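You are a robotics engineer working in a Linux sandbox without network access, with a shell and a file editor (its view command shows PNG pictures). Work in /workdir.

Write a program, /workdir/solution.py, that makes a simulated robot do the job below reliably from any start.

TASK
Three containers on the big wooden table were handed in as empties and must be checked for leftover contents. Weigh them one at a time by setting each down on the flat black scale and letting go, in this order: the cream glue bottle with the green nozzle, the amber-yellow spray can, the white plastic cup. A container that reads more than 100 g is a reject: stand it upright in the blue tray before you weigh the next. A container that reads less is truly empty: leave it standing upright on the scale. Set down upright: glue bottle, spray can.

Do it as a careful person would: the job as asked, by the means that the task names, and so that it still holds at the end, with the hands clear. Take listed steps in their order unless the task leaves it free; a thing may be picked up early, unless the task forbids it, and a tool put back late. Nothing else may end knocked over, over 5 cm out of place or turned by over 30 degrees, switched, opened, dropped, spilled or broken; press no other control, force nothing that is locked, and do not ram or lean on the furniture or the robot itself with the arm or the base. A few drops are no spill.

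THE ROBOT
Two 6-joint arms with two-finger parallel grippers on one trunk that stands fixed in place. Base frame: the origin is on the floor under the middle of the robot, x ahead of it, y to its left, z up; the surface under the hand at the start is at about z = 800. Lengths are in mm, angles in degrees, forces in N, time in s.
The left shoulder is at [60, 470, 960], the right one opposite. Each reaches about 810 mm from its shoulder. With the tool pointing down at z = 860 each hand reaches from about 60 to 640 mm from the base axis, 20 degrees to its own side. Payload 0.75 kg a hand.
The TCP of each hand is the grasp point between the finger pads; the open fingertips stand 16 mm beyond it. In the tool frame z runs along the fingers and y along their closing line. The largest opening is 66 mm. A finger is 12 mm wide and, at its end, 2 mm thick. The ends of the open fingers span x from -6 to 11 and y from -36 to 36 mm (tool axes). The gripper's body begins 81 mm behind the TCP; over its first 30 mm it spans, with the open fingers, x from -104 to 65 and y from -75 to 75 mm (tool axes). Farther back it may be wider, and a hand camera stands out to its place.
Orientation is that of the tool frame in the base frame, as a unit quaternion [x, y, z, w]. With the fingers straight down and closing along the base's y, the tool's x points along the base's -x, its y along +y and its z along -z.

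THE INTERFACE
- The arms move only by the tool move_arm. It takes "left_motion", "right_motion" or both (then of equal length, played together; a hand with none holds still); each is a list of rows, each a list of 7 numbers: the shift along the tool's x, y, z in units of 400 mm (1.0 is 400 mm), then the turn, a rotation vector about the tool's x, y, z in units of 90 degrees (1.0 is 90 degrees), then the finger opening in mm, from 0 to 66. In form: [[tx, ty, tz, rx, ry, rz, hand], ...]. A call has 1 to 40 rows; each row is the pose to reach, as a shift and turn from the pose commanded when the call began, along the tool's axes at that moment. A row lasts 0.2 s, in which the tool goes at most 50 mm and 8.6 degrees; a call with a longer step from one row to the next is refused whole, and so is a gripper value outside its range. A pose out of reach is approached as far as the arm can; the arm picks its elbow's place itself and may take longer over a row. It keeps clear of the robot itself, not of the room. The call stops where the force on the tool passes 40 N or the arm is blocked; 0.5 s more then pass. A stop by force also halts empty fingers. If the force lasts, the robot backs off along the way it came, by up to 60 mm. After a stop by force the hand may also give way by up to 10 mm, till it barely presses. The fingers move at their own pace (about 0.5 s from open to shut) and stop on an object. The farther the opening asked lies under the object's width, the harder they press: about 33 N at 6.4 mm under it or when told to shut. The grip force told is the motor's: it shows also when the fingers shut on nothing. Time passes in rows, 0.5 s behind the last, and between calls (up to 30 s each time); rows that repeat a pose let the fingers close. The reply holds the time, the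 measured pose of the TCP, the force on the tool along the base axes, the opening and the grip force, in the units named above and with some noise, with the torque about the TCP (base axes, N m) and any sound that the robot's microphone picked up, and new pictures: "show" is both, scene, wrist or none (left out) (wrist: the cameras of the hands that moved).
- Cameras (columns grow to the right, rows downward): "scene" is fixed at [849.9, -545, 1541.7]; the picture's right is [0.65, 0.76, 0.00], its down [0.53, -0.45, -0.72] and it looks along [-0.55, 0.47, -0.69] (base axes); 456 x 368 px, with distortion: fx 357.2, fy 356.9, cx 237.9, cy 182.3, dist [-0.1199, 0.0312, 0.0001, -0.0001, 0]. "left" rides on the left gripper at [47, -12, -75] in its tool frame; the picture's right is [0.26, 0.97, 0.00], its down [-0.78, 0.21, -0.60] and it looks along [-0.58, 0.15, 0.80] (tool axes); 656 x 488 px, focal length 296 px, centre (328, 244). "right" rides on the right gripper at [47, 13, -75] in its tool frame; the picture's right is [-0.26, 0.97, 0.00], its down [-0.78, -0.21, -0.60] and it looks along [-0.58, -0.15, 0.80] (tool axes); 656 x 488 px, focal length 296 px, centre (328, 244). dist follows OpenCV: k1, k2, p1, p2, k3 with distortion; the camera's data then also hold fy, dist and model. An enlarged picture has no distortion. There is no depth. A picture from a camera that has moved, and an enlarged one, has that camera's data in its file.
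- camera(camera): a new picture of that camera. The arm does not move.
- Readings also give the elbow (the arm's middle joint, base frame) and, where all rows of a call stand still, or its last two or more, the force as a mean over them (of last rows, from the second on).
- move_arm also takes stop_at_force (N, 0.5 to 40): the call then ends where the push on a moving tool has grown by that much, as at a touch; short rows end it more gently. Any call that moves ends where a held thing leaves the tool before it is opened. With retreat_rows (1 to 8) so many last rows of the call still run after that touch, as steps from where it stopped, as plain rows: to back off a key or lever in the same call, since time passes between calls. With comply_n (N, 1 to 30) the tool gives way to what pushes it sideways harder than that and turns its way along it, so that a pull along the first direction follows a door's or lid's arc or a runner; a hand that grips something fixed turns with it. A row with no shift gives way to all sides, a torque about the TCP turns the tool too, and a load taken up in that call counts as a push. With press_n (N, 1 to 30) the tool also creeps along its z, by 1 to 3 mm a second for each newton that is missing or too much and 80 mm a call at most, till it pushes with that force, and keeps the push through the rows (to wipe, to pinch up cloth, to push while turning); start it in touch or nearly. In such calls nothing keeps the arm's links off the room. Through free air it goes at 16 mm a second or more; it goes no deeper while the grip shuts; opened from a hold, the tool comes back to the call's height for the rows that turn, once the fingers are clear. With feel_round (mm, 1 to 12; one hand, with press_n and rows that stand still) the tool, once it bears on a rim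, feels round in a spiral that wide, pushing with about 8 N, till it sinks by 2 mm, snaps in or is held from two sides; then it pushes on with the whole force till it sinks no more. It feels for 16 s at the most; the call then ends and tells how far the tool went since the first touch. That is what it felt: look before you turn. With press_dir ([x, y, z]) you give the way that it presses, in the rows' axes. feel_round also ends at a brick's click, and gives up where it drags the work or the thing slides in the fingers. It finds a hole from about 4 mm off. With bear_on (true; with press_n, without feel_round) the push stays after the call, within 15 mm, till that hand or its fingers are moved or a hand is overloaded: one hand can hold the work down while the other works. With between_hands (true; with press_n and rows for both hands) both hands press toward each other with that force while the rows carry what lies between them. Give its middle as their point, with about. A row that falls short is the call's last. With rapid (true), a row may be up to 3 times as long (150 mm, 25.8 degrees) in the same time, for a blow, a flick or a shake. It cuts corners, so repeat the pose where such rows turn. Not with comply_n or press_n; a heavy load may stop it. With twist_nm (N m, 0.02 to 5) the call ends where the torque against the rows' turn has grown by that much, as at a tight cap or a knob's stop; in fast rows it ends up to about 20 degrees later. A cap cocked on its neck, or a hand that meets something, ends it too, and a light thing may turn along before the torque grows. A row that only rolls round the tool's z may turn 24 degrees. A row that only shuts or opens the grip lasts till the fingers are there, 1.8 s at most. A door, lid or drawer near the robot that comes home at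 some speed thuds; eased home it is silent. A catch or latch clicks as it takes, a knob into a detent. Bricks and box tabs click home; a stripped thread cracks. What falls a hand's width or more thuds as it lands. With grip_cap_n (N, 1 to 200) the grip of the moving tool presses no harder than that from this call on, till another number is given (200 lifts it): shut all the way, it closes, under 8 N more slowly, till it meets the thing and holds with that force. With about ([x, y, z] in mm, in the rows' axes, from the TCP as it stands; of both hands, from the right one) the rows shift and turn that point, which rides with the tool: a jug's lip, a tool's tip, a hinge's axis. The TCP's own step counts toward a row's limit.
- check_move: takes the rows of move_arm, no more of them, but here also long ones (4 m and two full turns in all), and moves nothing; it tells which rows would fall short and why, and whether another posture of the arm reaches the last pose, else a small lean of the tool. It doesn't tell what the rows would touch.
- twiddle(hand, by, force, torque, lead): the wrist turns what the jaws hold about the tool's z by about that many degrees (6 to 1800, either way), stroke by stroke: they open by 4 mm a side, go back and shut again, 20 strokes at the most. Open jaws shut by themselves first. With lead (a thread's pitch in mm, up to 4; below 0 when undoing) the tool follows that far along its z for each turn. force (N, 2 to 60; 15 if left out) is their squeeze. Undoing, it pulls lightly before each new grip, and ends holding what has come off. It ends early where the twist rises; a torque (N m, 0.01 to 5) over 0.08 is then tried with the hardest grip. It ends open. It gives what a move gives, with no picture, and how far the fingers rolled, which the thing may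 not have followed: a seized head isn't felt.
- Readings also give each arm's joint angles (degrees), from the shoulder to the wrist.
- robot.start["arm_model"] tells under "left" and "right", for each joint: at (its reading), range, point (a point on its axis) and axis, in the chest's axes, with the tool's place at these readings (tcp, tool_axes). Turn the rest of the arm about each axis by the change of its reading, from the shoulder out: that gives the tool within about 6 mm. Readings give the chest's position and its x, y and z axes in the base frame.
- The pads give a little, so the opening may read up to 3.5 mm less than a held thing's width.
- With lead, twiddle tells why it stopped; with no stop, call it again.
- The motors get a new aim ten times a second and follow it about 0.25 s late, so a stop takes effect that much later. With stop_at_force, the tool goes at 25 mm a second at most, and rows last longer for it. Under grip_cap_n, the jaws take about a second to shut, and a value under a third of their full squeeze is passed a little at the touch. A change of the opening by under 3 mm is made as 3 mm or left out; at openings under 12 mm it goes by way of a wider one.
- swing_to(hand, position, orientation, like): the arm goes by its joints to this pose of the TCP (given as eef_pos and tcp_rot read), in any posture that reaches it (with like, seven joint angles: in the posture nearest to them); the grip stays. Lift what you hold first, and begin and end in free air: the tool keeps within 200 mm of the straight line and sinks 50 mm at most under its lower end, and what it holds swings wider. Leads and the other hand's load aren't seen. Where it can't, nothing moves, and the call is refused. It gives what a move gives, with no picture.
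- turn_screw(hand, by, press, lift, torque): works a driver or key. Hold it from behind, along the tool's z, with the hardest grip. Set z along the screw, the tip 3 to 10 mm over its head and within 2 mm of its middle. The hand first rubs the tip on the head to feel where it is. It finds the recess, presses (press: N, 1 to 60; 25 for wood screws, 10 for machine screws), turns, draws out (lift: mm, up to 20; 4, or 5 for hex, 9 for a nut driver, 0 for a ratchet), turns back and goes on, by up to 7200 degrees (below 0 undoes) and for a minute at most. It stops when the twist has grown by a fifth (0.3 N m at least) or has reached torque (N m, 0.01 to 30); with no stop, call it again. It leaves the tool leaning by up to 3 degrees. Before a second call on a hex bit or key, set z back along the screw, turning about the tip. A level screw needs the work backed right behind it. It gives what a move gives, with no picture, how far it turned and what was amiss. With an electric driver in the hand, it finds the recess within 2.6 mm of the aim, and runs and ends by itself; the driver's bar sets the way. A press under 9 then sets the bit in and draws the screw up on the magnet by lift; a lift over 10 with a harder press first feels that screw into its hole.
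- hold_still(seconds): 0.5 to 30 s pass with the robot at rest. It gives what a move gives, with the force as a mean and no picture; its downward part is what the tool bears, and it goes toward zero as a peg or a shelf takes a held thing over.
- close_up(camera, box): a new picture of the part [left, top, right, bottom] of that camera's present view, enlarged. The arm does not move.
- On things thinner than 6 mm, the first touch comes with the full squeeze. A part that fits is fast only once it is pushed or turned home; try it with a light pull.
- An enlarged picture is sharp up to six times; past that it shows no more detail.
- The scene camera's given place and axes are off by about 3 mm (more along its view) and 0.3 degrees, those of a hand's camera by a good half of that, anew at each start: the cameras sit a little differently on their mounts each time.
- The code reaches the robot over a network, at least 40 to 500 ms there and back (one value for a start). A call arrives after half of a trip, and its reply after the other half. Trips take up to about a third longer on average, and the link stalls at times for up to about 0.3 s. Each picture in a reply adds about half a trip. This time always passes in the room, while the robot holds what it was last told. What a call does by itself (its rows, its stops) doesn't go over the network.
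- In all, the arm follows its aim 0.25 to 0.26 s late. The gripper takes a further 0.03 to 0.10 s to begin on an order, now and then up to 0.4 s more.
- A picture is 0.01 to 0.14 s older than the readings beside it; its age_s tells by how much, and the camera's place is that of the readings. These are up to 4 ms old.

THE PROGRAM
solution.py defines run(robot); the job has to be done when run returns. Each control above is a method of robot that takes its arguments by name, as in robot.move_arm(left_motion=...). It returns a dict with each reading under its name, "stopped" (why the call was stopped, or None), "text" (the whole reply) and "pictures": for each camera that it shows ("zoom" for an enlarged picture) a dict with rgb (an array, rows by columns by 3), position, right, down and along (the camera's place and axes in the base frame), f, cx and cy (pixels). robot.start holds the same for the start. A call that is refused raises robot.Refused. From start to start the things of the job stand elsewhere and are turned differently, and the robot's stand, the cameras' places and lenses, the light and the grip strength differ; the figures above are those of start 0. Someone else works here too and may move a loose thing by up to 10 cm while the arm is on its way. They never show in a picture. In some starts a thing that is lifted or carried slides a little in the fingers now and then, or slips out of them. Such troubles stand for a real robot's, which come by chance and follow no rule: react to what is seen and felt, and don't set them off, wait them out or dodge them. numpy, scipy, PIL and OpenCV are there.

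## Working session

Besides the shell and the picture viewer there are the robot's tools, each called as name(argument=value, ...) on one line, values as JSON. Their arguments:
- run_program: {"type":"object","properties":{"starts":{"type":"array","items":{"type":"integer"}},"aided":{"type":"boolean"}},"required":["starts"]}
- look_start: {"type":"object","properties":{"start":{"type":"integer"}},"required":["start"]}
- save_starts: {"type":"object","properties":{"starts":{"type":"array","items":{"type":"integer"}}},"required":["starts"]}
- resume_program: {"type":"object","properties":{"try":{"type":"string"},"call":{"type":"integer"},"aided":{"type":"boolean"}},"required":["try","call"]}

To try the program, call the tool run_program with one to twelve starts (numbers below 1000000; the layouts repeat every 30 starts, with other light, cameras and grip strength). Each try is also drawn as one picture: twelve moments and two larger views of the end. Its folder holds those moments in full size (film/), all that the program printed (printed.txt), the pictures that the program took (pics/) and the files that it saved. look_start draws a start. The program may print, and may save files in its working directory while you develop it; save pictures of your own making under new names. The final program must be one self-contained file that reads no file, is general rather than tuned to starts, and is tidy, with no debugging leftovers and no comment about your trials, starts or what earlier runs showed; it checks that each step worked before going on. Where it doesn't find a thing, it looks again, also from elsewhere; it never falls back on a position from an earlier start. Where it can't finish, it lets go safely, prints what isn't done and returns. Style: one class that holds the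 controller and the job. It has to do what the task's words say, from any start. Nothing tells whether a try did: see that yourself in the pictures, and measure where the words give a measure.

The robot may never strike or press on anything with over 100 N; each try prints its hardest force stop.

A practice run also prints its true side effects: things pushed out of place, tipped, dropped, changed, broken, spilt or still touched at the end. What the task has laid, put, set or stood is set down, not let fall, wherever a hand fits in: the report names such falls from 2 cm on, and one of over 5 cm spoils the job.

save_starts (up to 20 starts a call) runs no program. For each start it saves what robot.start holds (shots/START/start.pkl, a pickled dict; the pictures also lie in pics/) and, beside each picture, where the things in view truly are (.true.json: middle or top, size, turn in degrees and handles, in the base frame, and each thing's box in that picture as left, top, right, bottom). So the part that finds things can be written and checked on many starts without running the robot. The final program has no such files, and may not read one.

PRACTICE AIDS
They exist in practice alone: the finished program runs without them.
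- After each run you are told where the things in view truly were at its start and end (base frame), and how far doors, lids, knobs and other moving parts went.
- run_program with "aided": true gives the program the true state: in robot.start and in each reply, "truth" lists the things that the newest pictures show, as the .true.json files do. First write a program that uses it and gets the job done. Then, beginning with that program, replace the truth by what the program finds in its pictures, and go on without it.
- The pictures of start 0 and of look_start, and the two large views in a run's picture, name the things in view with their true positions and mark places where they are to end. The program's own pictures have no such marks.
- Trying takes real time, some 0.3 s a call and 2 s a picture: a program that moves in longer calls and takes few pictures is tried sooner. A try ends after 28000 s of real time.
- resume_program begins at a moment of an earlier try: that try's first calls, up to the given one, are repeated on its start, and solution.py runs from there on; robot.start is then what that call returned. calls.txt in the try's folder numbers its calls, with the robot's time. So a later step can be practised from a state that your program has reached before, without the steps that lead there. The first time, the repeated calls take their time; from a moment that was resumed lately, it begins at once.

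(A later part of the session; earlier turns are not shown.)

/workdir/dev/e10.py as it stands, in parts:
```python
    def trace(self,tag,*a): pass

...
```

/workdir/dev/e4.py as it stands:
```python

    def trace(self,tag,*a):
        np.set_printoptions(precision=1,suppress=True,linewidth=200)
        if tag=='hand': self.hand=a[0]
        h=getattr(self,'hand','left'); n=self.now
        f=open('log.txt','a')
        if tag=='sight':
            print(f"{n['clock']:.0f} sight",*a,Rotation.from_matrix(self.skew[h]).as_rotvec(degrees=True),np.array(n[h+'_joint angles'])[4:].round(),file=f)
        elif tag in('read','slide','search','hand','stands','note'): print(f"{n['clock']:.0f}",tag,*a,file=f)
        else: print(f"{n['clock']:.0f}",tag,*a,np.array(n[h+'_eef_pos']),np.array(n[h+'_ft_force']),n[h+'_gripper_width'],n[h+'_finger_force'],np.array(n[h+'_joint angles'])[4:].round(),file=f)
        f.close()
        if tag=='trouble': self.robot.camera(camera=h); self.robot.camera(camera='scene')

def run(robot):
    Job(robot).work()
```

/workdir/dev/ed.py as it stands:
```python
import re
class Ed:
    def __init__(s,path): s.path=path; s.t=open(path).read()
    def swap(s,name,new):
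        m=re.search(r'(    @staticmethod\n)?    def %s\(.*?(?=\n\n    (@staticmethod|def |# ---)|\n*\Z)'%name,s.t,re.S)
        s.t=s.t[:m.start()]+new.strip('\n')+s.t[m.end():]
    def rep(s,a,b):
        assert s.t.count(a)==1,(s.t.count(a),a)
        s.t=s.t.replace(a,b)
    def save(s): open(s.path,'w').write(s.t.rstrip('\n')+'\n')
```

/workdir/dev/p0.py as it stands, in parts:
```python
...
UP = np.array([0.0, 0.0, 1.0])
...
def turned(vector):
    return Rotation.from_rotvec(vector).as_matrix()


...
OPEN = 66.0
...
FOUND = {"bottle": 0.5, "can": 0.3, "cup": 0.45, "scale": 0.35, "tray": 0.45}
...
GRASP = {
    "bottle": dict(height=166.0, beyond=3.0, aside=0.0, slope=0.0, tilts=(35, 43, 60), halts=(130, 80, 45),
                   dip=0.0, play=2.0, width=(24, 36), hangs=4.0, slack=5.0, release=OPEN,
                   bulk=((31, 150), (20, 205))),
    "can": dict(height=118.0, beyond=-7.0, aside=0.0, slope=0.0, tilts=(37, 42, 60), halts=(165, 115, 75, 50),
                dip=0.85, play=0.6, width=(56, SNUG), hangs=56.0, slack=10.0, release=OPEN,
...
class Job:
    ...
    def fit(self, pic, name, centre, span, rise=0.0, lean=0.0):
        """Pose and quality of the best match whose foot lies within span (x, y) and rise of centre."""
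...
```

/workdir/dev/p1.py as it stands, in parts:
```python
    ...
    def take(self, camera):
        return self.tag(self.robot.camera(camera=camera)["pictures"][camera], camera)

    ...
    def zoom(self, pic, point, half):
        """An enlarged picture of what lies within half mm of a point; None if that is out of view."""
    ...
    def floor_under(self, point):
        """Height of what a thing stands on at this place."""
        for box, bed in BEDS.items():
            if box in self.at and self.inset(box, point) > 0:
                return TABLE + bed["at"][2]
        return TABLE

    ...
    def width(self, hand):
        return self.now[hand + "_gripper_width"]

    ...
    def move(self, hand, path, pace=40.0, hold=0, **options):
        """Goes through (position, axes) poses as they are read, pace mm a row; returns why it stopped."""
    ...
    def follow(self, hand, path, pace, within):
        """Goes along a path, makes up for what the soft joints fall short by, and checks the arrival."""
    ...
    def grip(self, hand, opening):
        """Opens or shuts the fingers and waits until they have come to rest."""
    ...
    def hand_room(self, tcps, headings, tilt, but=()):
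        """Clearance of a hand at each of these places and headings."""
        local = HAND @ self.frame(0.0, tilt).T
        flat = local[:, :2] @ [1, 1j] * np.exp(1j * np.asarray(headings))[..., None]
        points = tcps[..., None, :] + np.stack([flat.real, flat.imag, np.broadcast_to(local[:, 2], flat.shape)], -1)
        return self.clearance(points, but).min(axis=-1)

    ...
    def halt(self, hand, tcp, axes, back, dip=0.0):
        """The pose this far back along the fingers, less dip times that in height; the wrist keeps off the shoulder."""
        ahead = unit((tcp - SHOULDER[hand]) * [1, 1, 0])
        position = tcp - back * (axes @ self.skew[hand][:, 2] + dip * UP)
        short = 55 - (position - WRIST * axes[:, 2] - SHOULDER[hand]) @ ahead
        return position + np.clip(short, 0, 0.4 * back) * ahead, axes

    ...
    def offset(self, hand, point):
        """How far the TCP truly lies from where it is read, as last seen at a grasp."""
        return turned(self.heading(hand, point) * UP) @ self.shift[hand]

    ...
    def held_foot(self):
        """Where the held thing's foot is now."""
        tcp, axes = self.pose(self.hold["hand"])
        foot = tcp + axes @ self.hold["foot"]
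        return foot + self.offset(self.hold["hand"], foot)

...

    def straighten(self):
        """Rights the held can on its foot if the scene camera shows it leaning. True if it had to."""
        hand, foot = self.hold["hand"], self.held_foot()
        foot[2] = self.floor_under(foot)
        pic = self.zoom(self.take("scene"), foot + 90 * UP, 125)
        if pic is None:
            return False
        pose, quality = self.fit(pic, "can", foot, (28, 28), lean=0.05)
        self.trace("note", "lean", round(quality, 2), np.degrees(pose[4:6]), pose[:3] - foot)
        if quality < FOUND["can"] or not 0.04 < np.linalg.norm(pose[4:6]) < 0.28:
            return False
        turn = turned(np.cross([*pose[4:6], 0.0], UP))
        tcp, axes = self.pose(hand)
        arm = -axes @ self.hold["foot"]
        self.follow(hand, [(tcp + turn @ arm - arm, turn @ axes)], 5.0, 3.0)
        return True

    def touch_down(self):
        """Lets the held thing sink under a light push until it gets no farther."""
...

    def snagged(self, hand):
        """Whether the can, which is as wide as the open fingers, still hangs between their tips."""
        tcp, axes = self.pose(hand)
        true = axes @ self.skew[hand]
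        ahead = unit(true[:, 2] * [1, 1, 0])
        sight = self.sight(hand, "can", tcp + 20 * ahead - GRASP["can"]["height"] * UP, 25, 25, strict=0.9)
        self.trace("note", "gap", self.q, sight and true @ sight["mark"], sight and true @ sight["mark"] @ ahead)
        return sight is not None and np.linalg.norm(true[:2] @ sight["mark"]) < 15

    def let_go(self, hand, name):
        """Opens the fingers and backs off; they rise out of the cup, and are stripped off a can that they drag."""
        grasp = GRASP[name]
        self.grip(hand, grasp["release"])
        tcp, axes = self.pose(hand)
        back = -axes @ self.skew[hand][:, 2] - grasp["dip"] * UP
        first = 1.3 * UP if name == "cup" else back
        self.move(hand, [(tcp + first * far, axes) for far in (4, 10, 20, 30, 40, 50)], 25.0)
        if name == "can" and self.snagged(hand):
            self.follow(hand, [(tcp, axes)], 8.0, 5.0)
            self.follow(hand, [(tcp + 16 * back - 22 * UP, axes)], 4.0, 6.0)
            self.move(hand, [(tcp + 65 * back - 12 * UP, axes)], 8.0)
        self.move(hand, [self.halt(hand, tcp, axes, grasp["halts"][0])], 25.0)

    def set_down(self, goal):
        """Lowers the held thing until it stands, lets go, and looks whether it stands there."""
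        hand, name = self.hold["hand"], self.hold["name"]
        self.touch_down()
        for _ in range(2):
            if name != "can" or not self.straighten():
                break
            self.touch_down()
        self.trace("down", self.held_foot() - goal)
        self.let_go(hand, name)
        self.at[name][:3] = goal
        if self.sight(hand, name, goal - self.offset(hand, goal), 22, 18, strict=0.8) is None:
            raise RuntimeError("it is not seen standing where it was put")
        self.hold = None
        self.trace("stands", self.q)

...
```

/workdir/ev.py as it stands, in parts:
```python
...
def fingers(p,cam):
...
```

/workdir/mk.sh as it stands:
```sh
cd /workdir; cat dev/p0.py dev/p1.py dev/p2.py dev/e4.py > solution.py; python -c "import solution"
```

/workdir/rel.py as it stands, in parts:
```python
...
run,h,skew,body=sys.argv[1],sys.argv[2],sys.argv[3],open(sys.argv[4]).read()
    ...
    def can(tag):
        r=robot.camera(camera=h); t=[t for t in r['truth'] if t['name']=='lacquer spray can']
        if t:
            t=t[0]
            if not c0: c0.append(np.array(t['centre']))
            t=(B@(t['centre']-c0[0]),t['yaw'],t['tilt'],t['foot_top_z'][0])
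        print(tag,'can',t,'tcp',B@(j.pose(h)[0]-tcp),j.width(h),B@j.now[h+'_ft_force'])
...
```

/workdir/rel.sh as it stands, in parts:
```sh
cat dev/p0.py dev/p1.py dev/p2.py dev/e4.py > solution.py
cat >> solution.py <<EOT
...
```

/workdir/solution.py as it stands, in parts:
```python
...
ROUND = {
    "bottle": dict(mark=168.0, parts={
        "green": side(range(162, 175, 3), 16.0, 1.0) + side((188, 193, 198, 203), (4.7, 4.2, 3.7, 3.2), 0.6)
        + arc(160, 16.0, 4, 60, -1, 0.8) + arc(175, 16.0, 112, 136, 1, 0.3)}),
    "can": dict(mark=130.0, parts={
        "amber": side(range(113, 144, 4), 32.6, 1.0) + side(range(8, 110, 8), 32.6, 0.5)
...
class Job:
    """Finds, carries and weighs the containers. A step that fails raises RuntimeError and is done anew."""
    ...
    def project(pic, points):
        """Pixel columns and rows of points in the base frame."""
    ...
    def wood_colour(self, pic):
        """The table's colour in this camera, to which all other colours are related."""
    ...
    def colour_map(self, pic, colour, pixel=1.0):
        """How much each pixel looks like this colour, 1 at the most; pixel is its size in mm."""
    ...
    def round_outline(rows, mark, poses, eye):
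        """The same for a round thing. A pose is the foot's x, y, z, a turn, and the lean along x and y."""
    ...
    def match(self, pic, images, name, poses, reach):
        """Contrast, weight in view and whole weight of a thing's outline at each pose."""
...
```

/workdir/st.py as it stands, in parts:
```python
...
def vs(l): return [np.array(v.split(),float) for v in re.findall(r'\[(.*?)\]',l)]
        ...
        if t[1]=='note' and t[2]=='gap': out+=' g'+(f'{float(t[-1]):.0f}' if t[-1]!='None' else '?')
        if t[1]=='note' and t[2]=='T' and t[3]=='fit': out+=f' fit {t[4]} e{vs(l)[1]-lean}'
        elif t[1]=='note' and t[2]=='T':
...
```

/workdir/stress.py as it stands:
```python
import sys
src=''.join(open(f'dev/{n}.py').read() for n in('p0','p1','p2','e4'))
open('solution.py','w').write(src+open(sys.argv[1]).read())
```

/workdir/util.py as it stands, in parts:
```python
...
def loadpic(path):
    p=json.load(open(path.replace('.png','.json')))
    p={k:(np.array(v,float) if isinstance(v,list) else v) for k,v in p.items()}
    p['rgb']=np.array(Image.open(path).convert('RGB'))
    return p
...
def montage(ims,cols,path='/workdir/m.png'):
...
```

```bash
cd /workdir && cat > b1.txt <<'E'
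can('start'); m0=j.move; n=[0]
def mv(hand,path,*a,**k):
    n[0]+=1
    if len(path)==6: path=[(p+(6+2*i)*UP,ax) for i,(p,ax) in enumerate(path)]
    r=m0(hand,path,*a,**k)
    if n[0]>2: can('  mv')
    return r
j.move=mv
j.let_go(h,'can'); print(open('log.txt').read())
E
python rel.py 037_start143 right -0.1,5.9,4.3 b1.txt
```

```text
(no output)
```

resume_program(try="037_start143", call=169, aided=true)

```text
start 143: the program ran to its end; ended at 235 s after 11 calls; force stops 0; side effects: lacquer spray can was let fall 4 cm into its place; picture: runs/043_start143/film.png
truly, at the start (base frame, mm): glue bottle middle [339.0, 173.0, 902.0], turned -154.0 degrees; parts scale pan top [468.0, 25.0, 818.0], turned -90.0 degrees; picking tray top [362.0, -298.0, 804.0], turned 85.0 degrees; lacquer spray can middle [507.0, 308.0, 888.0], turned 91.0 degrees; mixing cup middle [298.0, -40.0, 840.0], turned -90.0 degrees; parts scale tare button middle [364.0, -30.0, 819.0], slid to -0.0 (shut 0.0, open 2.0); picking tray middle [362.0, -298.0, 825.0], turned 85.0 degrees; parts scale middle [450.0, 25.0, 809.0], turned -90.0 degrees; lacquer spray can nozzle middle [507.0, 308.0, 985.0], slid to -0.0 (shut 0.0, open 5.0); poplar keystone middle [600.0, -200.0, 815.0], turned -85.0 degrees
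truly, at the end (base frame, mm): glue bottle middle [419.0, -395.0, 906.0], turned 149.0 degrees; parts scale pan top [468.0, 25.0, 818.0], turned -90.0 degrees; picking tray top [362.0, -298.0, 804.0], turned 85.0 degrees; lacquer spray can middle [280.0, -361.0, 892.0], turned 10.0 degrees; mixing cup middle [298.0, -40.0, 840.0], turned -90.0 degrees; lacquer spray can nozzle middle [280.0, -361.0, 989.0], slid to -0.0 (shut 0.0, open 5.0); picking tray middle [362.0, -298.0, 825.0], turned 85.0 degrees; parts scale tare button middle [364.0, -30.0, 819.0], slid to -0.0 (shut 0.0, open 2.0); rough poplar panel middle [620.0, -410.0, 809.0], turned -88.0 degrees; poplar keystone middle [600.0, -200.0, 815.0], turned -85.0 degrees
truly, parts that move: parts scale tare button slides from 0 (shut) to 2 (open) mm: -0 at the start, -0 to -0 on the way, -0 at the end; lacquer spray can nozzle slides from 0 (shut) to 5 (open) mm: -0 at the start, -0 to -0 on the way, -0 at the end
start can (array([0., 0., 0.]), 1.0, 5, 803.0) tcp [0. 0. 0.] 64.1 [3.8 1.4 4.3]
  mv can (array([-24.3,  -0.5,   3. ]), -3.0, 15, 803.0) tcp [-32.8  -0.3   2.7] 66.1 [14.3  7.5 -7.5]
  mv can (array([-85.2, -15.8,  -2. ]), 10.0, 0, 804.0) tcp [-102.7   -3.1  125.7] 66.1 [ 3.2  1.8 -9.5]
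232 note gap 0.48 [ 14.2 -11.9  11. ] 12.527329043919027
```

```bash
cd /workdir && python - <<'E'
import sys; sys.path.insert(0,'dev')
from ed import Ed
e=Ed('dev/p1.py')
e.swap('snagged','''
    def snagged(self, hand):
        """Feels whether the can, which is as wide as the open fingers, still hangs between their tips."""
        self.grip(hand, OPEN - 5)
        blocked = self.width(hand) > OPEN - 3.5
        self.trace("note", "gap", self.width(hand))
        self.grip(hand, OPEN)
        return blocked
''')
e.save()
E
python rel.py 037_start143 right -0.1,5.9,4.3 b1.txt
```

```text
(no output)
```

resume_program(try="037_start143", call=169, aided=true)

```text
start 143: the program ran to its end; ended at 251 s after 28 calls; force stops 0; side effects: none; picture: runs/044_start143/film.png
truly, at the start (base frame, mm): glue bottle middle [339.0, 173.0, 902.0], turned -154.0 degrees; parts scale pan top [468.0, 25.0, 818.0], turned -90.0 degrees; picking tray top [362.0, -298.0, 804.0], turned 85.0 degrees; lacquer spray can middle [507.0, 308.0, 888.0], turned 91.0 degrees; mixing cup middle [298.0, -40.0, 840.0], turned -90.0 degrees; parts scale tare button middle [364.0, -30.0, 819.0], slid to -0.0 (shut 0.0, open 2.0); picking tray middle [362.0, -298.0, 825.0], turned 85.0 degrees; parts scale middle [450.0, 25.0, 809.0], turned -90.0 degrees; lacquer spray can nozzle middle [507.0, 308.0, 985.0], slid to -0.0 (shut 0.0, open 5.0); poplar keystone middle [600.0, -200.0, 815.0], turned -85.0 degrees
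truly, at the end (base frame, mm): glue bottle middle [419.0, -395.0, 906.0], turned 149.0 degrees; parts scale pan top [468.0, 25.0, 818.0], turned -90.0 degrees; picking tray top [362.0, -298.0, 804.0], turned 85.0 degrees; lacquer spray can middle [359.0, -330.0, 892.0], turned 14.0 degrees; mixing cup middle [298.0, -40.0, 840.0], turned -90.0 degrees; lacquer spray can nozzle middle [359.0, -330.0, 989.0], slid to -0.0 (shut 0.0, open 5.0); picking tray middle [362.0, -298.0, 825.0], turned 85.0 degrees; parts scale tare button middle [364.0, -30.0, 819.0], slid to -0.0 (shut 0.0, open 2.0); rough poplar panel middle [620.0, -410.0, 809.0], turned -88.0 degrees; poplar keystone middle [600.0, -200.0, 815.0], turned -85.0 degrees
truly, parts that move: parts scale tare button slides from 0 (shut) to 2 (open) mm: -0 at the start, -0 to -0 on the way, -0 at the end; lacquer spray can nozzle slides from 0 (shut) to 5 (open) mm: -0 at the start, -0 to -0 on the way, -0 at the end
start can (array([0., 0., 0.]), 1.0, 5, 803.0) tcp [0. 0. 0.] 64.1 [3.8 1.4 4.3]
  mv can (array([-25.3,  -0.3,   2. ]), -3.0, 12, 803.0) tcp [-32.6  -0.5   2.4] 66.1 [14.6  7.6 -7.9]
  mv can (array([-26.4,  -1.2,   2. ]), -3.0, 12, 803.0) tcp [-34.1  -0.8   2.5] 65.5 [10.6 10.6  0.1]
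  mv can (array([-26.4,  -1.2,   2. ]), -3.0, 12, 803.0) tcp [-34.4  -0.9   2.5] 65.5 [10.9  9.9  0.4]
  mv can (array([-26.4,  -1.2,   2. ]), -3.0, 12, 803.0) tcp [-34.5  -1.    2.7] 66.1 [10.4  9.2 -3.9]
  mv can (array([-27.4,  -1. ,   2. ]), -3.0, 12, 803.0) tcp [-34.6  -1.1   2.9] 66.1 [ 8.8  8.5 -2.4]
  mv can (array([-3.8, -5.5, -2. ]), 6.0, 1, 804.0) tcp [-4.6 -5.1  1. ] 66.1 [-12.3  -5.5   1.3]
  mv can (array([-2. ,  0.3, -2. ]), 9.0, 0, 804.0) tcp [ 0.3  0.2 -1.5] 66.1 [ -9.1 -10.2   1.1]
  mv can (array([-0.4,  4.1, -2. ]), 10.0, 0, 804.0) tcp [ -4.9   2.6 -19.3] 66.1 [ 1.8 -0.1  6.9]
  mv can (array([-0.4,  4.1, -2. ]), 10.0, 0, 804.0) tcp [-12.1   1.3 -25.6] 66.1 [4.1 2.9 5. ]
  mv can (array([-2.5,  3.4, -2. ]), 14.0, 0, 804.0) tcp [-42.8  -1.2 -24. ] 66.1 [12.   7.7 -5.2]
  mv can (array([-2.5,  3.4, -2. ]), 14.0, 0, 804.0) tcp [-104.1   -1.5  121.6] 66.1 [ 2.9  1.9 -9.8]
236 note gap 65.5
```

```bash
cd /workdir && python rel.py 031_start113 left 4.5,-1,-1 b1.txt
```

```text
(no output)
```

resume_program(try="031_start113", call=133, aided=true)

```text
start 113: the program crashed; ended at 250 s after 28 calls; force stops 0; side effects: lacquer can is still touched; picture: runs/045_start113/film.png
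truly, at the start (base frame, mm): glue bottle middle [339.0, 173.0, 902.0], turned -154.0 degrees; parts scale pan top [468.0, 25.0, 818.0], turned -90.0 degrees; picking tray top [362.0, -298.0, 804.0], turned 85.0 degrees; lacquer spray can middle [507.0, 308.0, 888.0], turned 91.0 degrees; mixing cup middle [298.0, -40.0, 840.0], turned -90.0 degrees; parts scale tare button middle [364.0, -30.0, 819.0], slid to -0.0 (shut 0.0, open 2.0); picking tray middle [362.0, -298.0, 825.0], turned 85.0 degrees; parts scale middle [450.0, 25.0, 809.0], turned -90.0 degrees; lacquer spray can nozzle middle [507.0, 308.0, 985.0], slid to -0.0 (shut 0.0, open 5.0); poplar keystone middle [600.0, -200.0, 815.0], turned -85.0 degrees; rough poplar panel middle [620.0, -410.0, 809.0], turned -88.0 degrees
truly, at the end (base frame, mm): glue bottle middle [417.0, -393.0, 906.0], turned 147.0 degrees; picking tray top [362.0, -298.0, 804.0], turned 85.0 degrees; lacquer spray can middle [474.0, 8.0, 906.0], turned -3.0 degrees; mixing cup middle [298.0, -40.0, 840.0], turned -90.0 degrees; parts scale middle [450.0, 25.0, 809.0], turned -90.0 degrees; lacquer spray can nozzle middle [474.0, 8.0, 1003.0], slid to -0.0 (shut 0.0, open 5.0); parts scale tare button middle [364.0, -30.0, 819.0], slid to -0.0 (shut 0.0, open 2.0); poplar keystone middle [600.0, -200.0, 815.0], turned -85.0 degrees; picking tray middle [362.0, -298.0, 825.0], turned 85.0 degrees; walnut test board middle [730.0, -210.0, 811.0], turned -87.0 degrees; sander battery pack middle [784.0, -227.0, 880.0], turned 10.0 degrees; orbital sander middle [831.0, -219.0, 863.0], turned 10.0 degrees
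truly, parts that move: parts scale tare button slides from 0 (shut) to 2 (open) mm: -0 at the start, -0 to -0 on the way, -0 at the end; lacquer spray can nozzle slides from 0 (shut) to 5 (open) mm: -0 at the start, -0 to 5 on the way, -0 at the end
start can (array([0., 0., 0.]), 9.0, 5, 817.0) tcp [0. 0. 0.] 63.6 [5.6 0.8 7.7]
  mv can (array([-35.8,  -0.9,  -2. ]), -4.0, 0, 818.0) tcp [-34.7  -0.9 -13.8] 66.0 [23.9  2.  -2.1]
  mv can (array([-36.6,  -0.3,  -2. ]), -4.0, 0, 818.0) tcp [-35.9  -1.  -13.9] 65.6 [22.7  2.3 -0.4]
  mv can (array([-36.6,  -0.3,  -2. ]), -4.0, 0, 818.0) tcp [-36.2  -0.6 -13.7] 66.0 [17.3  2.2 -4.4]
  mv can (array([-34.4,  -0.6,  -2. ]), -3.0, 0, 818.0) tcp [-1.1  2.1 17.8] 66.0 [-23.   -1.9  -1.9]
  mv can (array([-33.8,   0.2,  -2. ]), -2.0, 0, 818.0) tcp [0.1 1.7 3.7] 66.0 [-22.4  -2.6   0.4]
  mv can (array([-33. ,  -0.4,  -2. ]), -2.0, 1, 818.0) tcp [0.8 1.3 2.6] 66.0 [-15.6  -0.4   5.3]
  mv can (array([-25.2,   0.4,  -2. ]), -2.0, 0, 818.0) tcp [ -4.5  -1.4 -13.7] 66.0 [15.4  1.3 15. ]
  mv can (array([-25.2,   0.4,  -2. ]), -2.0, 0, 818.0) tcp [ -8.7  -1.9 -17.4] 66.0 [12.   0.4 16.7]
  mv can (array([-25.2,   0.4,  -2. ]), -2.0, 0, 818.0) tcp [ -9.8  -1.6 -18.3] 66.0 [ 0.1 -1.9 17. ]
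  mv can (array([-18. ,   0.3,  -2. ]), -3.0, 0, 818.0) tcp [-17.9  -0.1 -49.3] 66.0 [ 4.7 -0.6  6.8]
  mv can (array([-17.5,   1.1,  -2. ]), -3.0, 0, 818.0) tcp [-18.6   0.3 -50.3] 66.0 [-11.3  -0.5  -4.1]
Traceback (most recent call last):
  File "solution.py", line 1063, in run
    j.let_go(h,'can'); print(open('log.txt').read())
    ~~~~~~~~^^^^^^^^^
  File "solution.py", line 859, in let_go
    self.follow(hand, [(tcp + 16 * back - 22 * UP, axes)], 4.0, 6.0)
    ~~~~~~~~~~~^^^^^^^^^^^^^^^^^^^^^^^^^^^^^^^^^^^^^^^^^^^^^^^^^^^^^
  File "solution.py", line 469, in follow
    raise RuntimeError(f"the {hand} hand fell short by {misses[-1]:.0f} mm")
RuntimeError: the left hand fell short by 27 mm
```

```bash
cd /workdir && python - <<'E'
import sys; sys.path.insert(0,'dev')
from ed import Ed
e=Ed('dev/p1.py')
e.swap('straighten','''
    def lean(self, place):
        """The lean of the can that stands near this place, from the scene camera; none if that is unclear."""
        foot = np.array([*place[:2], self.floor_under(place)])
        pic = self.zoom(self.take("scene"), foot + 90 * UP, 125)
        if pic is None:
            return np.zeros(3)
        pose, quality = self.fit(pic, "can", foot, (28, 28), lean=0.07)
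        self.trace("note", "lean", round(quality, 2), np.degrees(pose[4:6]), pose[:3] - foot)
        return np.array([*pose[4:6], 0.0]) * (quality > FOUND["can"] and np.linalg.norm(pose[4:6]) < 0.35)

    def straighten(self):
        """Rights the held can on its foot; let go askew, it would roll and jam between the fingers."""
        for _ in range(2):
            lean = self.lean(self.held_foot())
            if np.linalg.norm(lean) < 0.04:
                break
            turn = turned(np.cross(lean, UP))
            tcp, axes = self.pose(self.hold["hand"])
            arm = -axes @ self.hold["foot"]
            self.follow(self.hold["hand"], [(tcp + turn @ arm - arm, turn @ axes)], 5.0, 4.0)
            self.touch_down()
''')
e.swap('snagged','''
    def unsnag(self, hand, height):
        """Feels whether the open fingertips drag the can; if so, they stand it up and twist off its corners."""
        self.grip(hand, OPEN - 5)
        snagged = self.width(hand) > OPEN - 3.5
        self.trace("note", "gap", self.width(hand))
        self.grip(hand, OPEN)
        if snagged:
            tcp, axes = self.pose(hand)
            heading, tilt = np.arctan2(axes[1, 2], axes[0, 2]), np.degrees(np.arccos(-axes[2, 2]))
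            ahead = turned(heading * UP)[:, 0]
            way = 10 - 110 * self.lean(tcp + self.offset(hand, tcp) + 8 * ahead) @ ahead
            tcp = np.array([*tcp[:2], height]) + way * ahead
            twist = max(np.radians([15, -15]), key=lambda t: self.hand_room(tcp, heading + t, tilt, ("can", "scale")))
            self.follow(hand, [(tcp, axes)], 5.0, 5.0)
            self.move(hand, [(tcp - 16 * UP, turned(twist * UP) @ axes)], 3.0)
        return snagged
''')
e.swap('let_go','''
    def let_go(self, hand, name):
        """Opens the fingers and backs the hand off; out of the cup it rises first, and the wide can is felt for."""
        grasp = GRASP[name]
        self.grip(hand, grasp["release"])
        height = self.pose(hand)[0][2]
        for _ in range(4):
            tcp, axes = self.pose(hand)
            first = 1.3 * UP if name == "cup" else -axes @ self.skew[hand][:, 2] - grasp["dip"] * UP
            self.move(hand, [(tcp + first * far, axes) for far in (4, 10, 20, 30, 40, 50)], 25.0)
            if name != "can" or not self.unsnag(hand, height):
                break
        self.move(hand, [self.halt(hand, tcp, axes, grasp["halts"][0])], 25.0)
''')
e.rep('''        for _ in range(2):
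            if name != "can" or not self.straighten():
                break
            self.touch_down()
''','''        if name == "can":
            self.straighten()
''')
e.save()
E
cat > b1.txt <<'E'
j.at['scale']=np.array([450,25,800,0.]); j.at['tray']=np.array([362,-298,800,-0.09])
can('start'); m0=j.move; n=[0]
def mv(hand,path,*a,**k):
    n[0]+=1
    if len(path)==6 and n[0]<5: path=[(p+(6+2*i)*UP,ax) for i,(p,ax) in enumerate(path)]
    r=m0(hand,path,*a,**k)
    if n[0]>2 and not k.get('hold'): can('  mv')
    return r
j.move=mv
j.let_go(h,'can'); print(open('log.txt').read())
E
python rel.py 031_start113 left 4.5,-1,-1 b1.txt
```

```text
(no output)
```

resume_program(try="031_start113", call=133, aided=true)

```text
start 113: the program ran to its end; ended at 273 s after 44 calls; force stops 0; side effects: none; picture: runs/046_start113/film.png
truly, at the start (base frame, mm): glue bottle middle [339.0, 173.0, 902.0], turned -154.0 degrees; parts scale pan top [468.0, 25.0, 818.0], turned -90.0 degrees; picking tray top [362.0, -298.0, 804.0], turned 85.0 degrees; lacquer spray can middle [507.0, 308.0, 888.0], turned 91.0 degrees; mixing cup middle [298.0, -40.0, 840.0], turned -90.0 degrees; parts scale tare button middle [364.0, -30.0, 819.0], slid to -0.0 (shut 0.0, open 2.0); picking tray middle [362.0, -298.0, 825.0], turned 85.0 degrees; parts scale middle [450.0, 25.0, 809.0], turned -90.0 degrees; lacquer spray can nozzle middle [507.0, 308.0, 985.0], slid to -0.0 (shut 0.0, open 5.0); poplar keystone middle [600.0, -200.0, 815.0], turned -85.0 degrees; rough poplar panel middle [620.0, -410.0, 809.0], turned -88.0 degrees
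truly, at the end (base frame, mm): glue bottle middle [417.0, -393.0, 906.0], turned 147.0 degrees; parts scale pan top [468.0, 25.0, 818.0], turned -90.0 degrees; picking tray top [362.0, -298.0, 804.0], turned 85.0 degrees; lacquer spray can middle [467.0, 28.0, 906.0], turned -15.0 degrees; mixing cup middle [298.0, -40.0, 840.0], turned -90.0 degrees; lacquer spray can nozzle middle [467.0, 28.0, 1003.0], slid to -0.0 (shut 0.0, open 5.0); parts scale middle [450.0, 25.0, 809.0], turned -90.0 degrees; parts scale tare button middle [364.0, -30.0, 819.0], slid to -0.0 (shut 0.0, open 2.0); picking tray middle [362.0, -298.0, 825.0], turned 85.0 degrees
truly, parts that move: parts scale tare button slides from 0 (shut) to 2 (open) mm: -0 at the start, -0 to -0 on the way, -0 at the end; lacquer spray can nozzle slides from 0 (shut) to 5 (open) mm: -0 at the start, -0 to -0 on the way, -0 at the end
start can (array([0., 0., 0.]), 9.0, 5, 817.0) tcp [0. 0. 0.] 63.6 [5.6 0.8 7.7]
  mv can (array([-35.8,  -0.9,  -2. ]), -4.0, 0, 818.0) tcp [-34.7  -0.9 -13.8] 66.0 [23.9  2.  -2.1]
  mv can (array([-36.6,  -0.3,  -2. ]), -4.0, 0, 818.0) tcp [-27.2   0.1   6.3] 66.0 [-9.8 -2.  -6.2]
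  mv can (array([-36.6,  -0.3,  -2. ]), -4.0, 0, 818.0) tcp [-26.7  -0.1   7.5] 66.0 [-12.   -2.2  -1.5]
  mv can (array([-36.6,  -0.3,  -2. ]), -4.0, 0, 818.0) tcp [-26.4   1.9   4.6] 66.0 [-11.8  -1.4   2.2]
  mv can (array([-36.6,  -0.3,  -2. ]), -4.0, 0, 818.0) tcp [-26.1   1.4   1.4] 66.0 [0.4 0.4 5.1]
  mv can (array([-37.1,   2.5,  -2. ]), -5.0, 0, 818.0) tcp [-27.8  -2.  -20.1] 66.0 [-18.9  -5.8  -0.2]
  mv can (array([-39.,   5.,  -2.]), -9.0, 0, 818.0) tcp [-57.3   6.  -43.8] 66.0 [21.6  3.2 -3.1]
  mv can (array([-39.6,   7.8,  -2. ]), -9.0, 0, 818.0) tcp [-51.    7.6  -7.9] 66.0 [ -1.2  -0.4 -10.1]
  mv can (array([-39.6,   7.8,  -2. ]), -9.0, 0, 818.0) tcp [-48.8   6.6  -1.4] 66.0 [-1.2  0.8 -9.7]
  mv can (array([-38.2,   4.4,  -2. ]), -14.0, 0, 818.0) tcp [-47.2   3.8  11.4] 66.0 [-19.3  -7.5   0.4]
  mv can (array([-37.9,   6.6,  -2. ]), -15.0, 0, 818.0) tcp [-74.7  19.  -14.8] 66.0 [21.   5.7 -2. ]
  mv can (array([-37.9,   6.6,  -2. ]), -15.0, 0, 818.0) tcp [-135.1   57.5  136.6] 66.0 [ 0.1 -0.7 -9. ]
228 note gap 65.6
230 note lean 0.7 [ 0.2 -0.3] [-7.3  8.  -0. ]
248 note gap 63.6
251 note lean 0.7 [ 0.4 -0.2] [ 5.5 -6.5  0. ]
266 note gap 60.8
```

```bash
cd /workdir && python rel.py 037_start143 right -0.1,5.9,4.3 b1.txt
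```

```text
(no output)
```

resume_program(try="037_start143", call=169, aided=true)

```text
start 143: the program ran to its end; ended at 254 s after 28 calls; force stops 0; side effects: none; picture: runs/047_start143/film.png
truly, at the start (base frame, mm): glue bottle middle [339.0, 173.0, 902.0], turned -154.0 degrees; parts scale pan top [468.0, 25.0, 818.0], turned -90.0 degrees; picking tray top [362.0, -298.0, 804.0], turned 85.0 degrees; lacquer spray can middle [507.0, 308.0, 888.0], turned 91.0 degrees; mixing cup middle [298.0, -40.0, 840.0], turned -90.0 degrees; parts scale tare button middle [364.0, -30.0, 819.0], slid to -0.0 (shut 0.0, open 2.0); picking tray middle [362.0, -298.0, 825.0], turned 85.0 degrees; parts scale middle [450.0, 25.0, 809.0], turned -90.0 degrees; lacquer spray can nozzle middle [507.0, 308.0, 985.0], slid to -0.0 (shut 0.0, open 5.0); poplar keystone middle [600.0, -200.0, 815.0], turned -85.0 degrees
truly, at the end (base frame, mm): glue bottle middle [419.0, -395.0, 906.0], turned 149.0 degrees; parts scale pan top [468.0, 25.0, 818.0], turned -90.0 degrees; picking tray top [362.0, -298.0, 804.0], turned 85.0 degrees; lacquer spray can middle [347.0, -333.0, 892.0], turned -18.0 degrees; mixing cup middle [298.0, -40.0, 840.0], turned -90.0 degrees; lacquer spray can nozzle middle [347.0, -333.0, 989.0], slid to -0.0 (shut 0.0, open 5.0); picking tray middle [362.0, -298.0, 825.0], turned 85.0 degrees; parts scale tare button middle [364.0, -30.0, 819.0], slid to -0.0 (shut 0.0, open 2.0)
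truly, parts that move: parts scale tare button slides from 0 (shut) to 2 (open) mm: -0 at the start, -0 to -0 on the way, -0 at the end; lacquer spray can nozzle slides from 0 (shut) to 5 (open) mm: -0 at the start, -0 to -0 on the way, -0 at the end
start can (array([0., 0., 0.]), 1.0, 5, 803.0) tcp [0. 0. 0.] 64.1 [3.8 1.4 4.3]
  mv can (array([-27.3,  -0. ,   2. ]), -4.0, 8, 804.0) tcp [-33.3  -0.1   2.2] 66.1 [14.3  7.7 -8.3]
  mv can (array([-16.7,  -3.6,   0. ]), -8.0, 5, 803.0) tcp [-23.   -3.4   4.3] 66.1 [-14.2  -5.9   4.8]
  mv can (array([-15.3,  -0.8,   0. ]), -7.0, 3, 803.0) tcp [-20.9  -0.2  -0.2] 66.1 [ -9.6 -10.1   3.3]
  mv can (array([-13.9,   2. ,  -2. ]), -18.0, 0, 804.0) tcp [-18.9   2.  -11.3] 66.1 [ -9.7 -10.8  13.7]
  mv can (array([-14.8,   2.2,  -2. ]), -18.0, 0, 804.0) tcp [-52.    9.6 -27.9] 66.1 [10.3 10.  -6.8]
  mv can (array([-14.8,   2.2,  -2. ]), -18.0, 0, 804.0) tcp [-118.3   26.1  115.3] 66.1 [  2.5   0.7 -10.2]
236 note gap 65.2
238 note lean 0.52 [-1.5  2. ] [ 16.2 -13.    0. ]
249 note gap 61.0
```

```bash
cd /workdir && ls runs/047_start143/pics | grep zoom; python - <<'E'
from util import *
import glob
a=sorted(glob.glob('runs/047_start143/pics/*zoom.png'))[-1]; b=sorted(glob.glob('runs/046_start113/pics/*zoom.png'))[-1]
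ims=[loadpic(p)['rgb'] for p in (a,b)]; print(ims[0].shape); montage(ims,2)
E
```

```text
214_zoom.json
214_zoom.png
(373, 456, 3)
```

View /workdir/m.png

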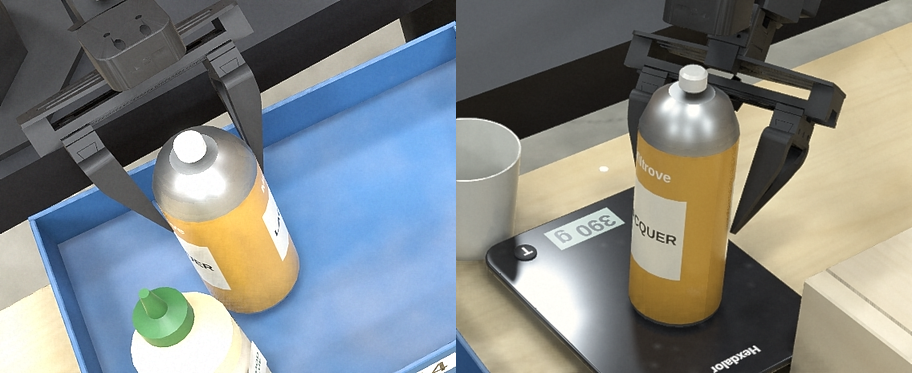

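```bash
cd /workdir && sh mk.sh && cat > lean_t.py <<'E'
from util import *
import solution as S,glob
np.set_printoptions(precision=1,suppress=True)
j=S.Job.__new__(S.Job); j.rng=np.random.default_rng(0)
j.wood={'scene':j.wood_colour(loadpic('runs/037_start143/pics/000_scene.png'))}
p=loadpic('runs/047_start143/pics/214_zoom.png'); p['camera']='scene'
im=p['rgb'].copy()
for k,(c,span,lean) in enumerate([((317,-326,804),28,0.07),((325,-332,804),28,0.07),((325,-332,804),28,0.12),((330,-335,804),28,0.05)]):
    pose,q=j.fit(p,'can',np.array(c,float),(span,span),lean=lean); print(pose[:3],np.degrees(pose[4:6]),round(q,2))
for pose,col in ((pose,(255,0,255)),(np.array([328,-335,807,0,-0.14,-0.02]),(0,255,0))):
    images={c:j.colour_map(p,c,0.6) for c in S.ROUND['can']['parts']}
    t=j.match(p,images,'can',pose[None],3.0)[:,0]; print(t[0]/t[2])
    for rows in S.ROUND['can']['parts'].values():
        pts=j.round_outline(rows,130,pose[None],p['position'])[0][0]
        for u,v in zip(*j.project(p,pts)): cv2.circle(im,(int(u),int(v)),1,col,-1)
montage([cv2.resize(im,None,fx=2,fy=2),cv2.resize((np.clip(images['amber'],-1,1)*127+128).astype(np.uint8),None,fx=2,fy=2)],2)
E
python lean_t.py
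```

```text
[ 332.2 -339.3  804. ] [-1.5  2. ] 0.52
[ 332.2 -339.3  804. ] [-1.5  2. ] 0.52
[ 332.2 -339.3  804. ] [-1.5  2.1] 0.52
[ 332.1 -339.2  804. ] [-1.5  2. ] 0.52
0.5121914735689224
0.08038534065592712
```

View /workdir/m.png

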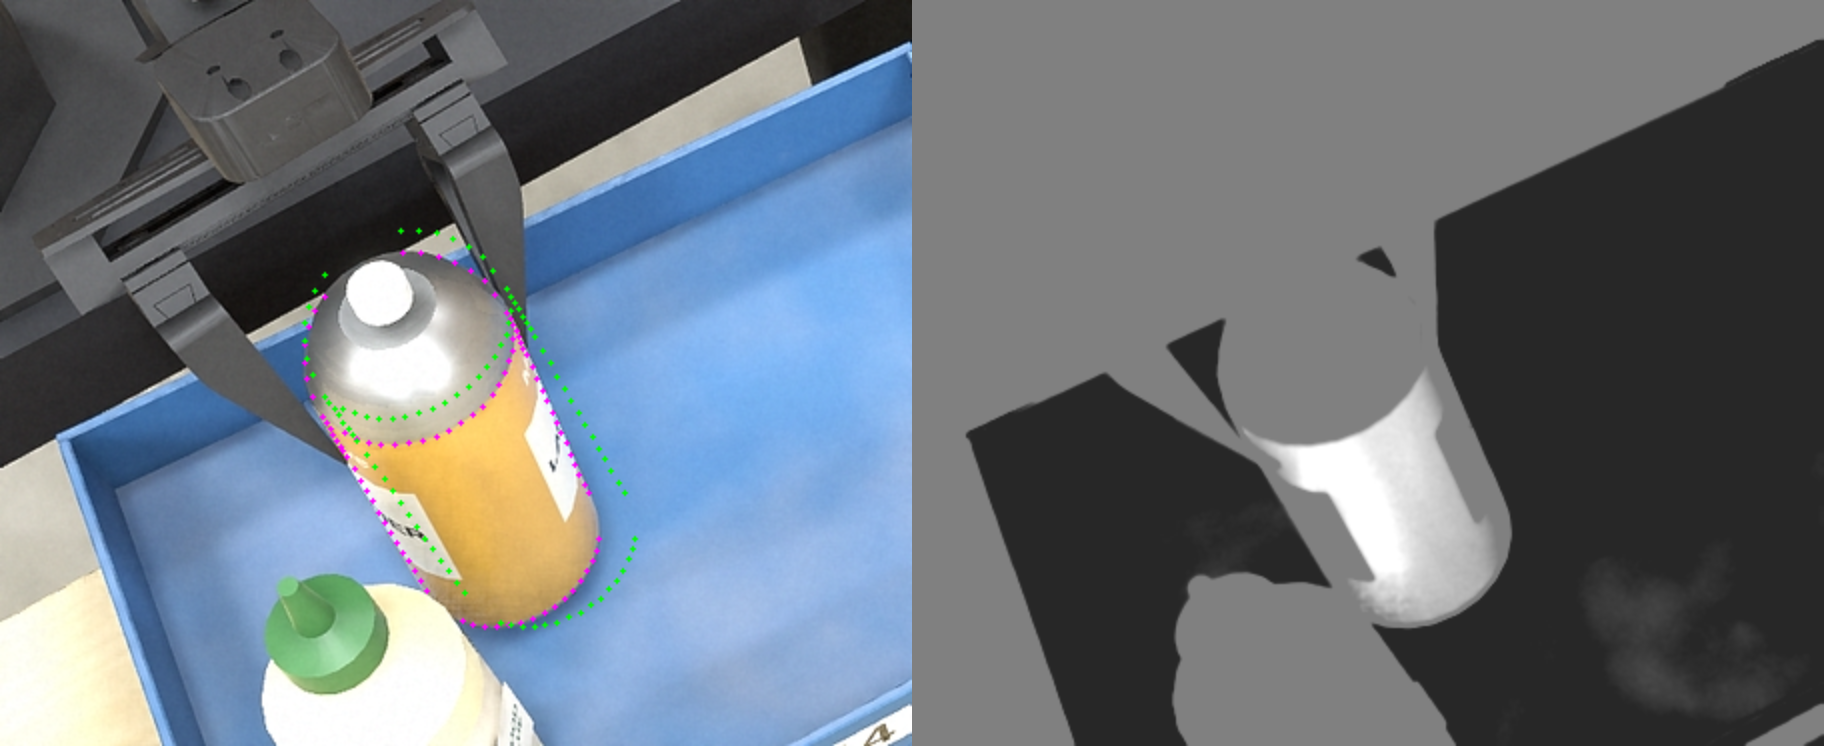

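```bash
cd /workdir && python - <<'E'
t=open('s1.txt').read()
t=t.replace('GRASP["can"]["beyond"]=-8.0\n','')
a=t.index("        f=self.held_foot(); pic="); b=t.index("        super().set_down(goal)")
t=t[:a]+t[b:]
open('s1.txt','w').write(t)
t=open('st.py').read()
t=t.replace("        if t[1]=='note' and t[2]=='T' and t[3]=='fit'","        if t[1]=='note' and t[2]=='lean': out+=f' L{np.linalg.norm(vs(l)[0]):.1f}'\n        if t[1]=='note' and t[2]=='T' and t[3]=='fit'")
open('st.py','w').write(t)
E
python stress.py s1.txt
```

```text
(no output)
```

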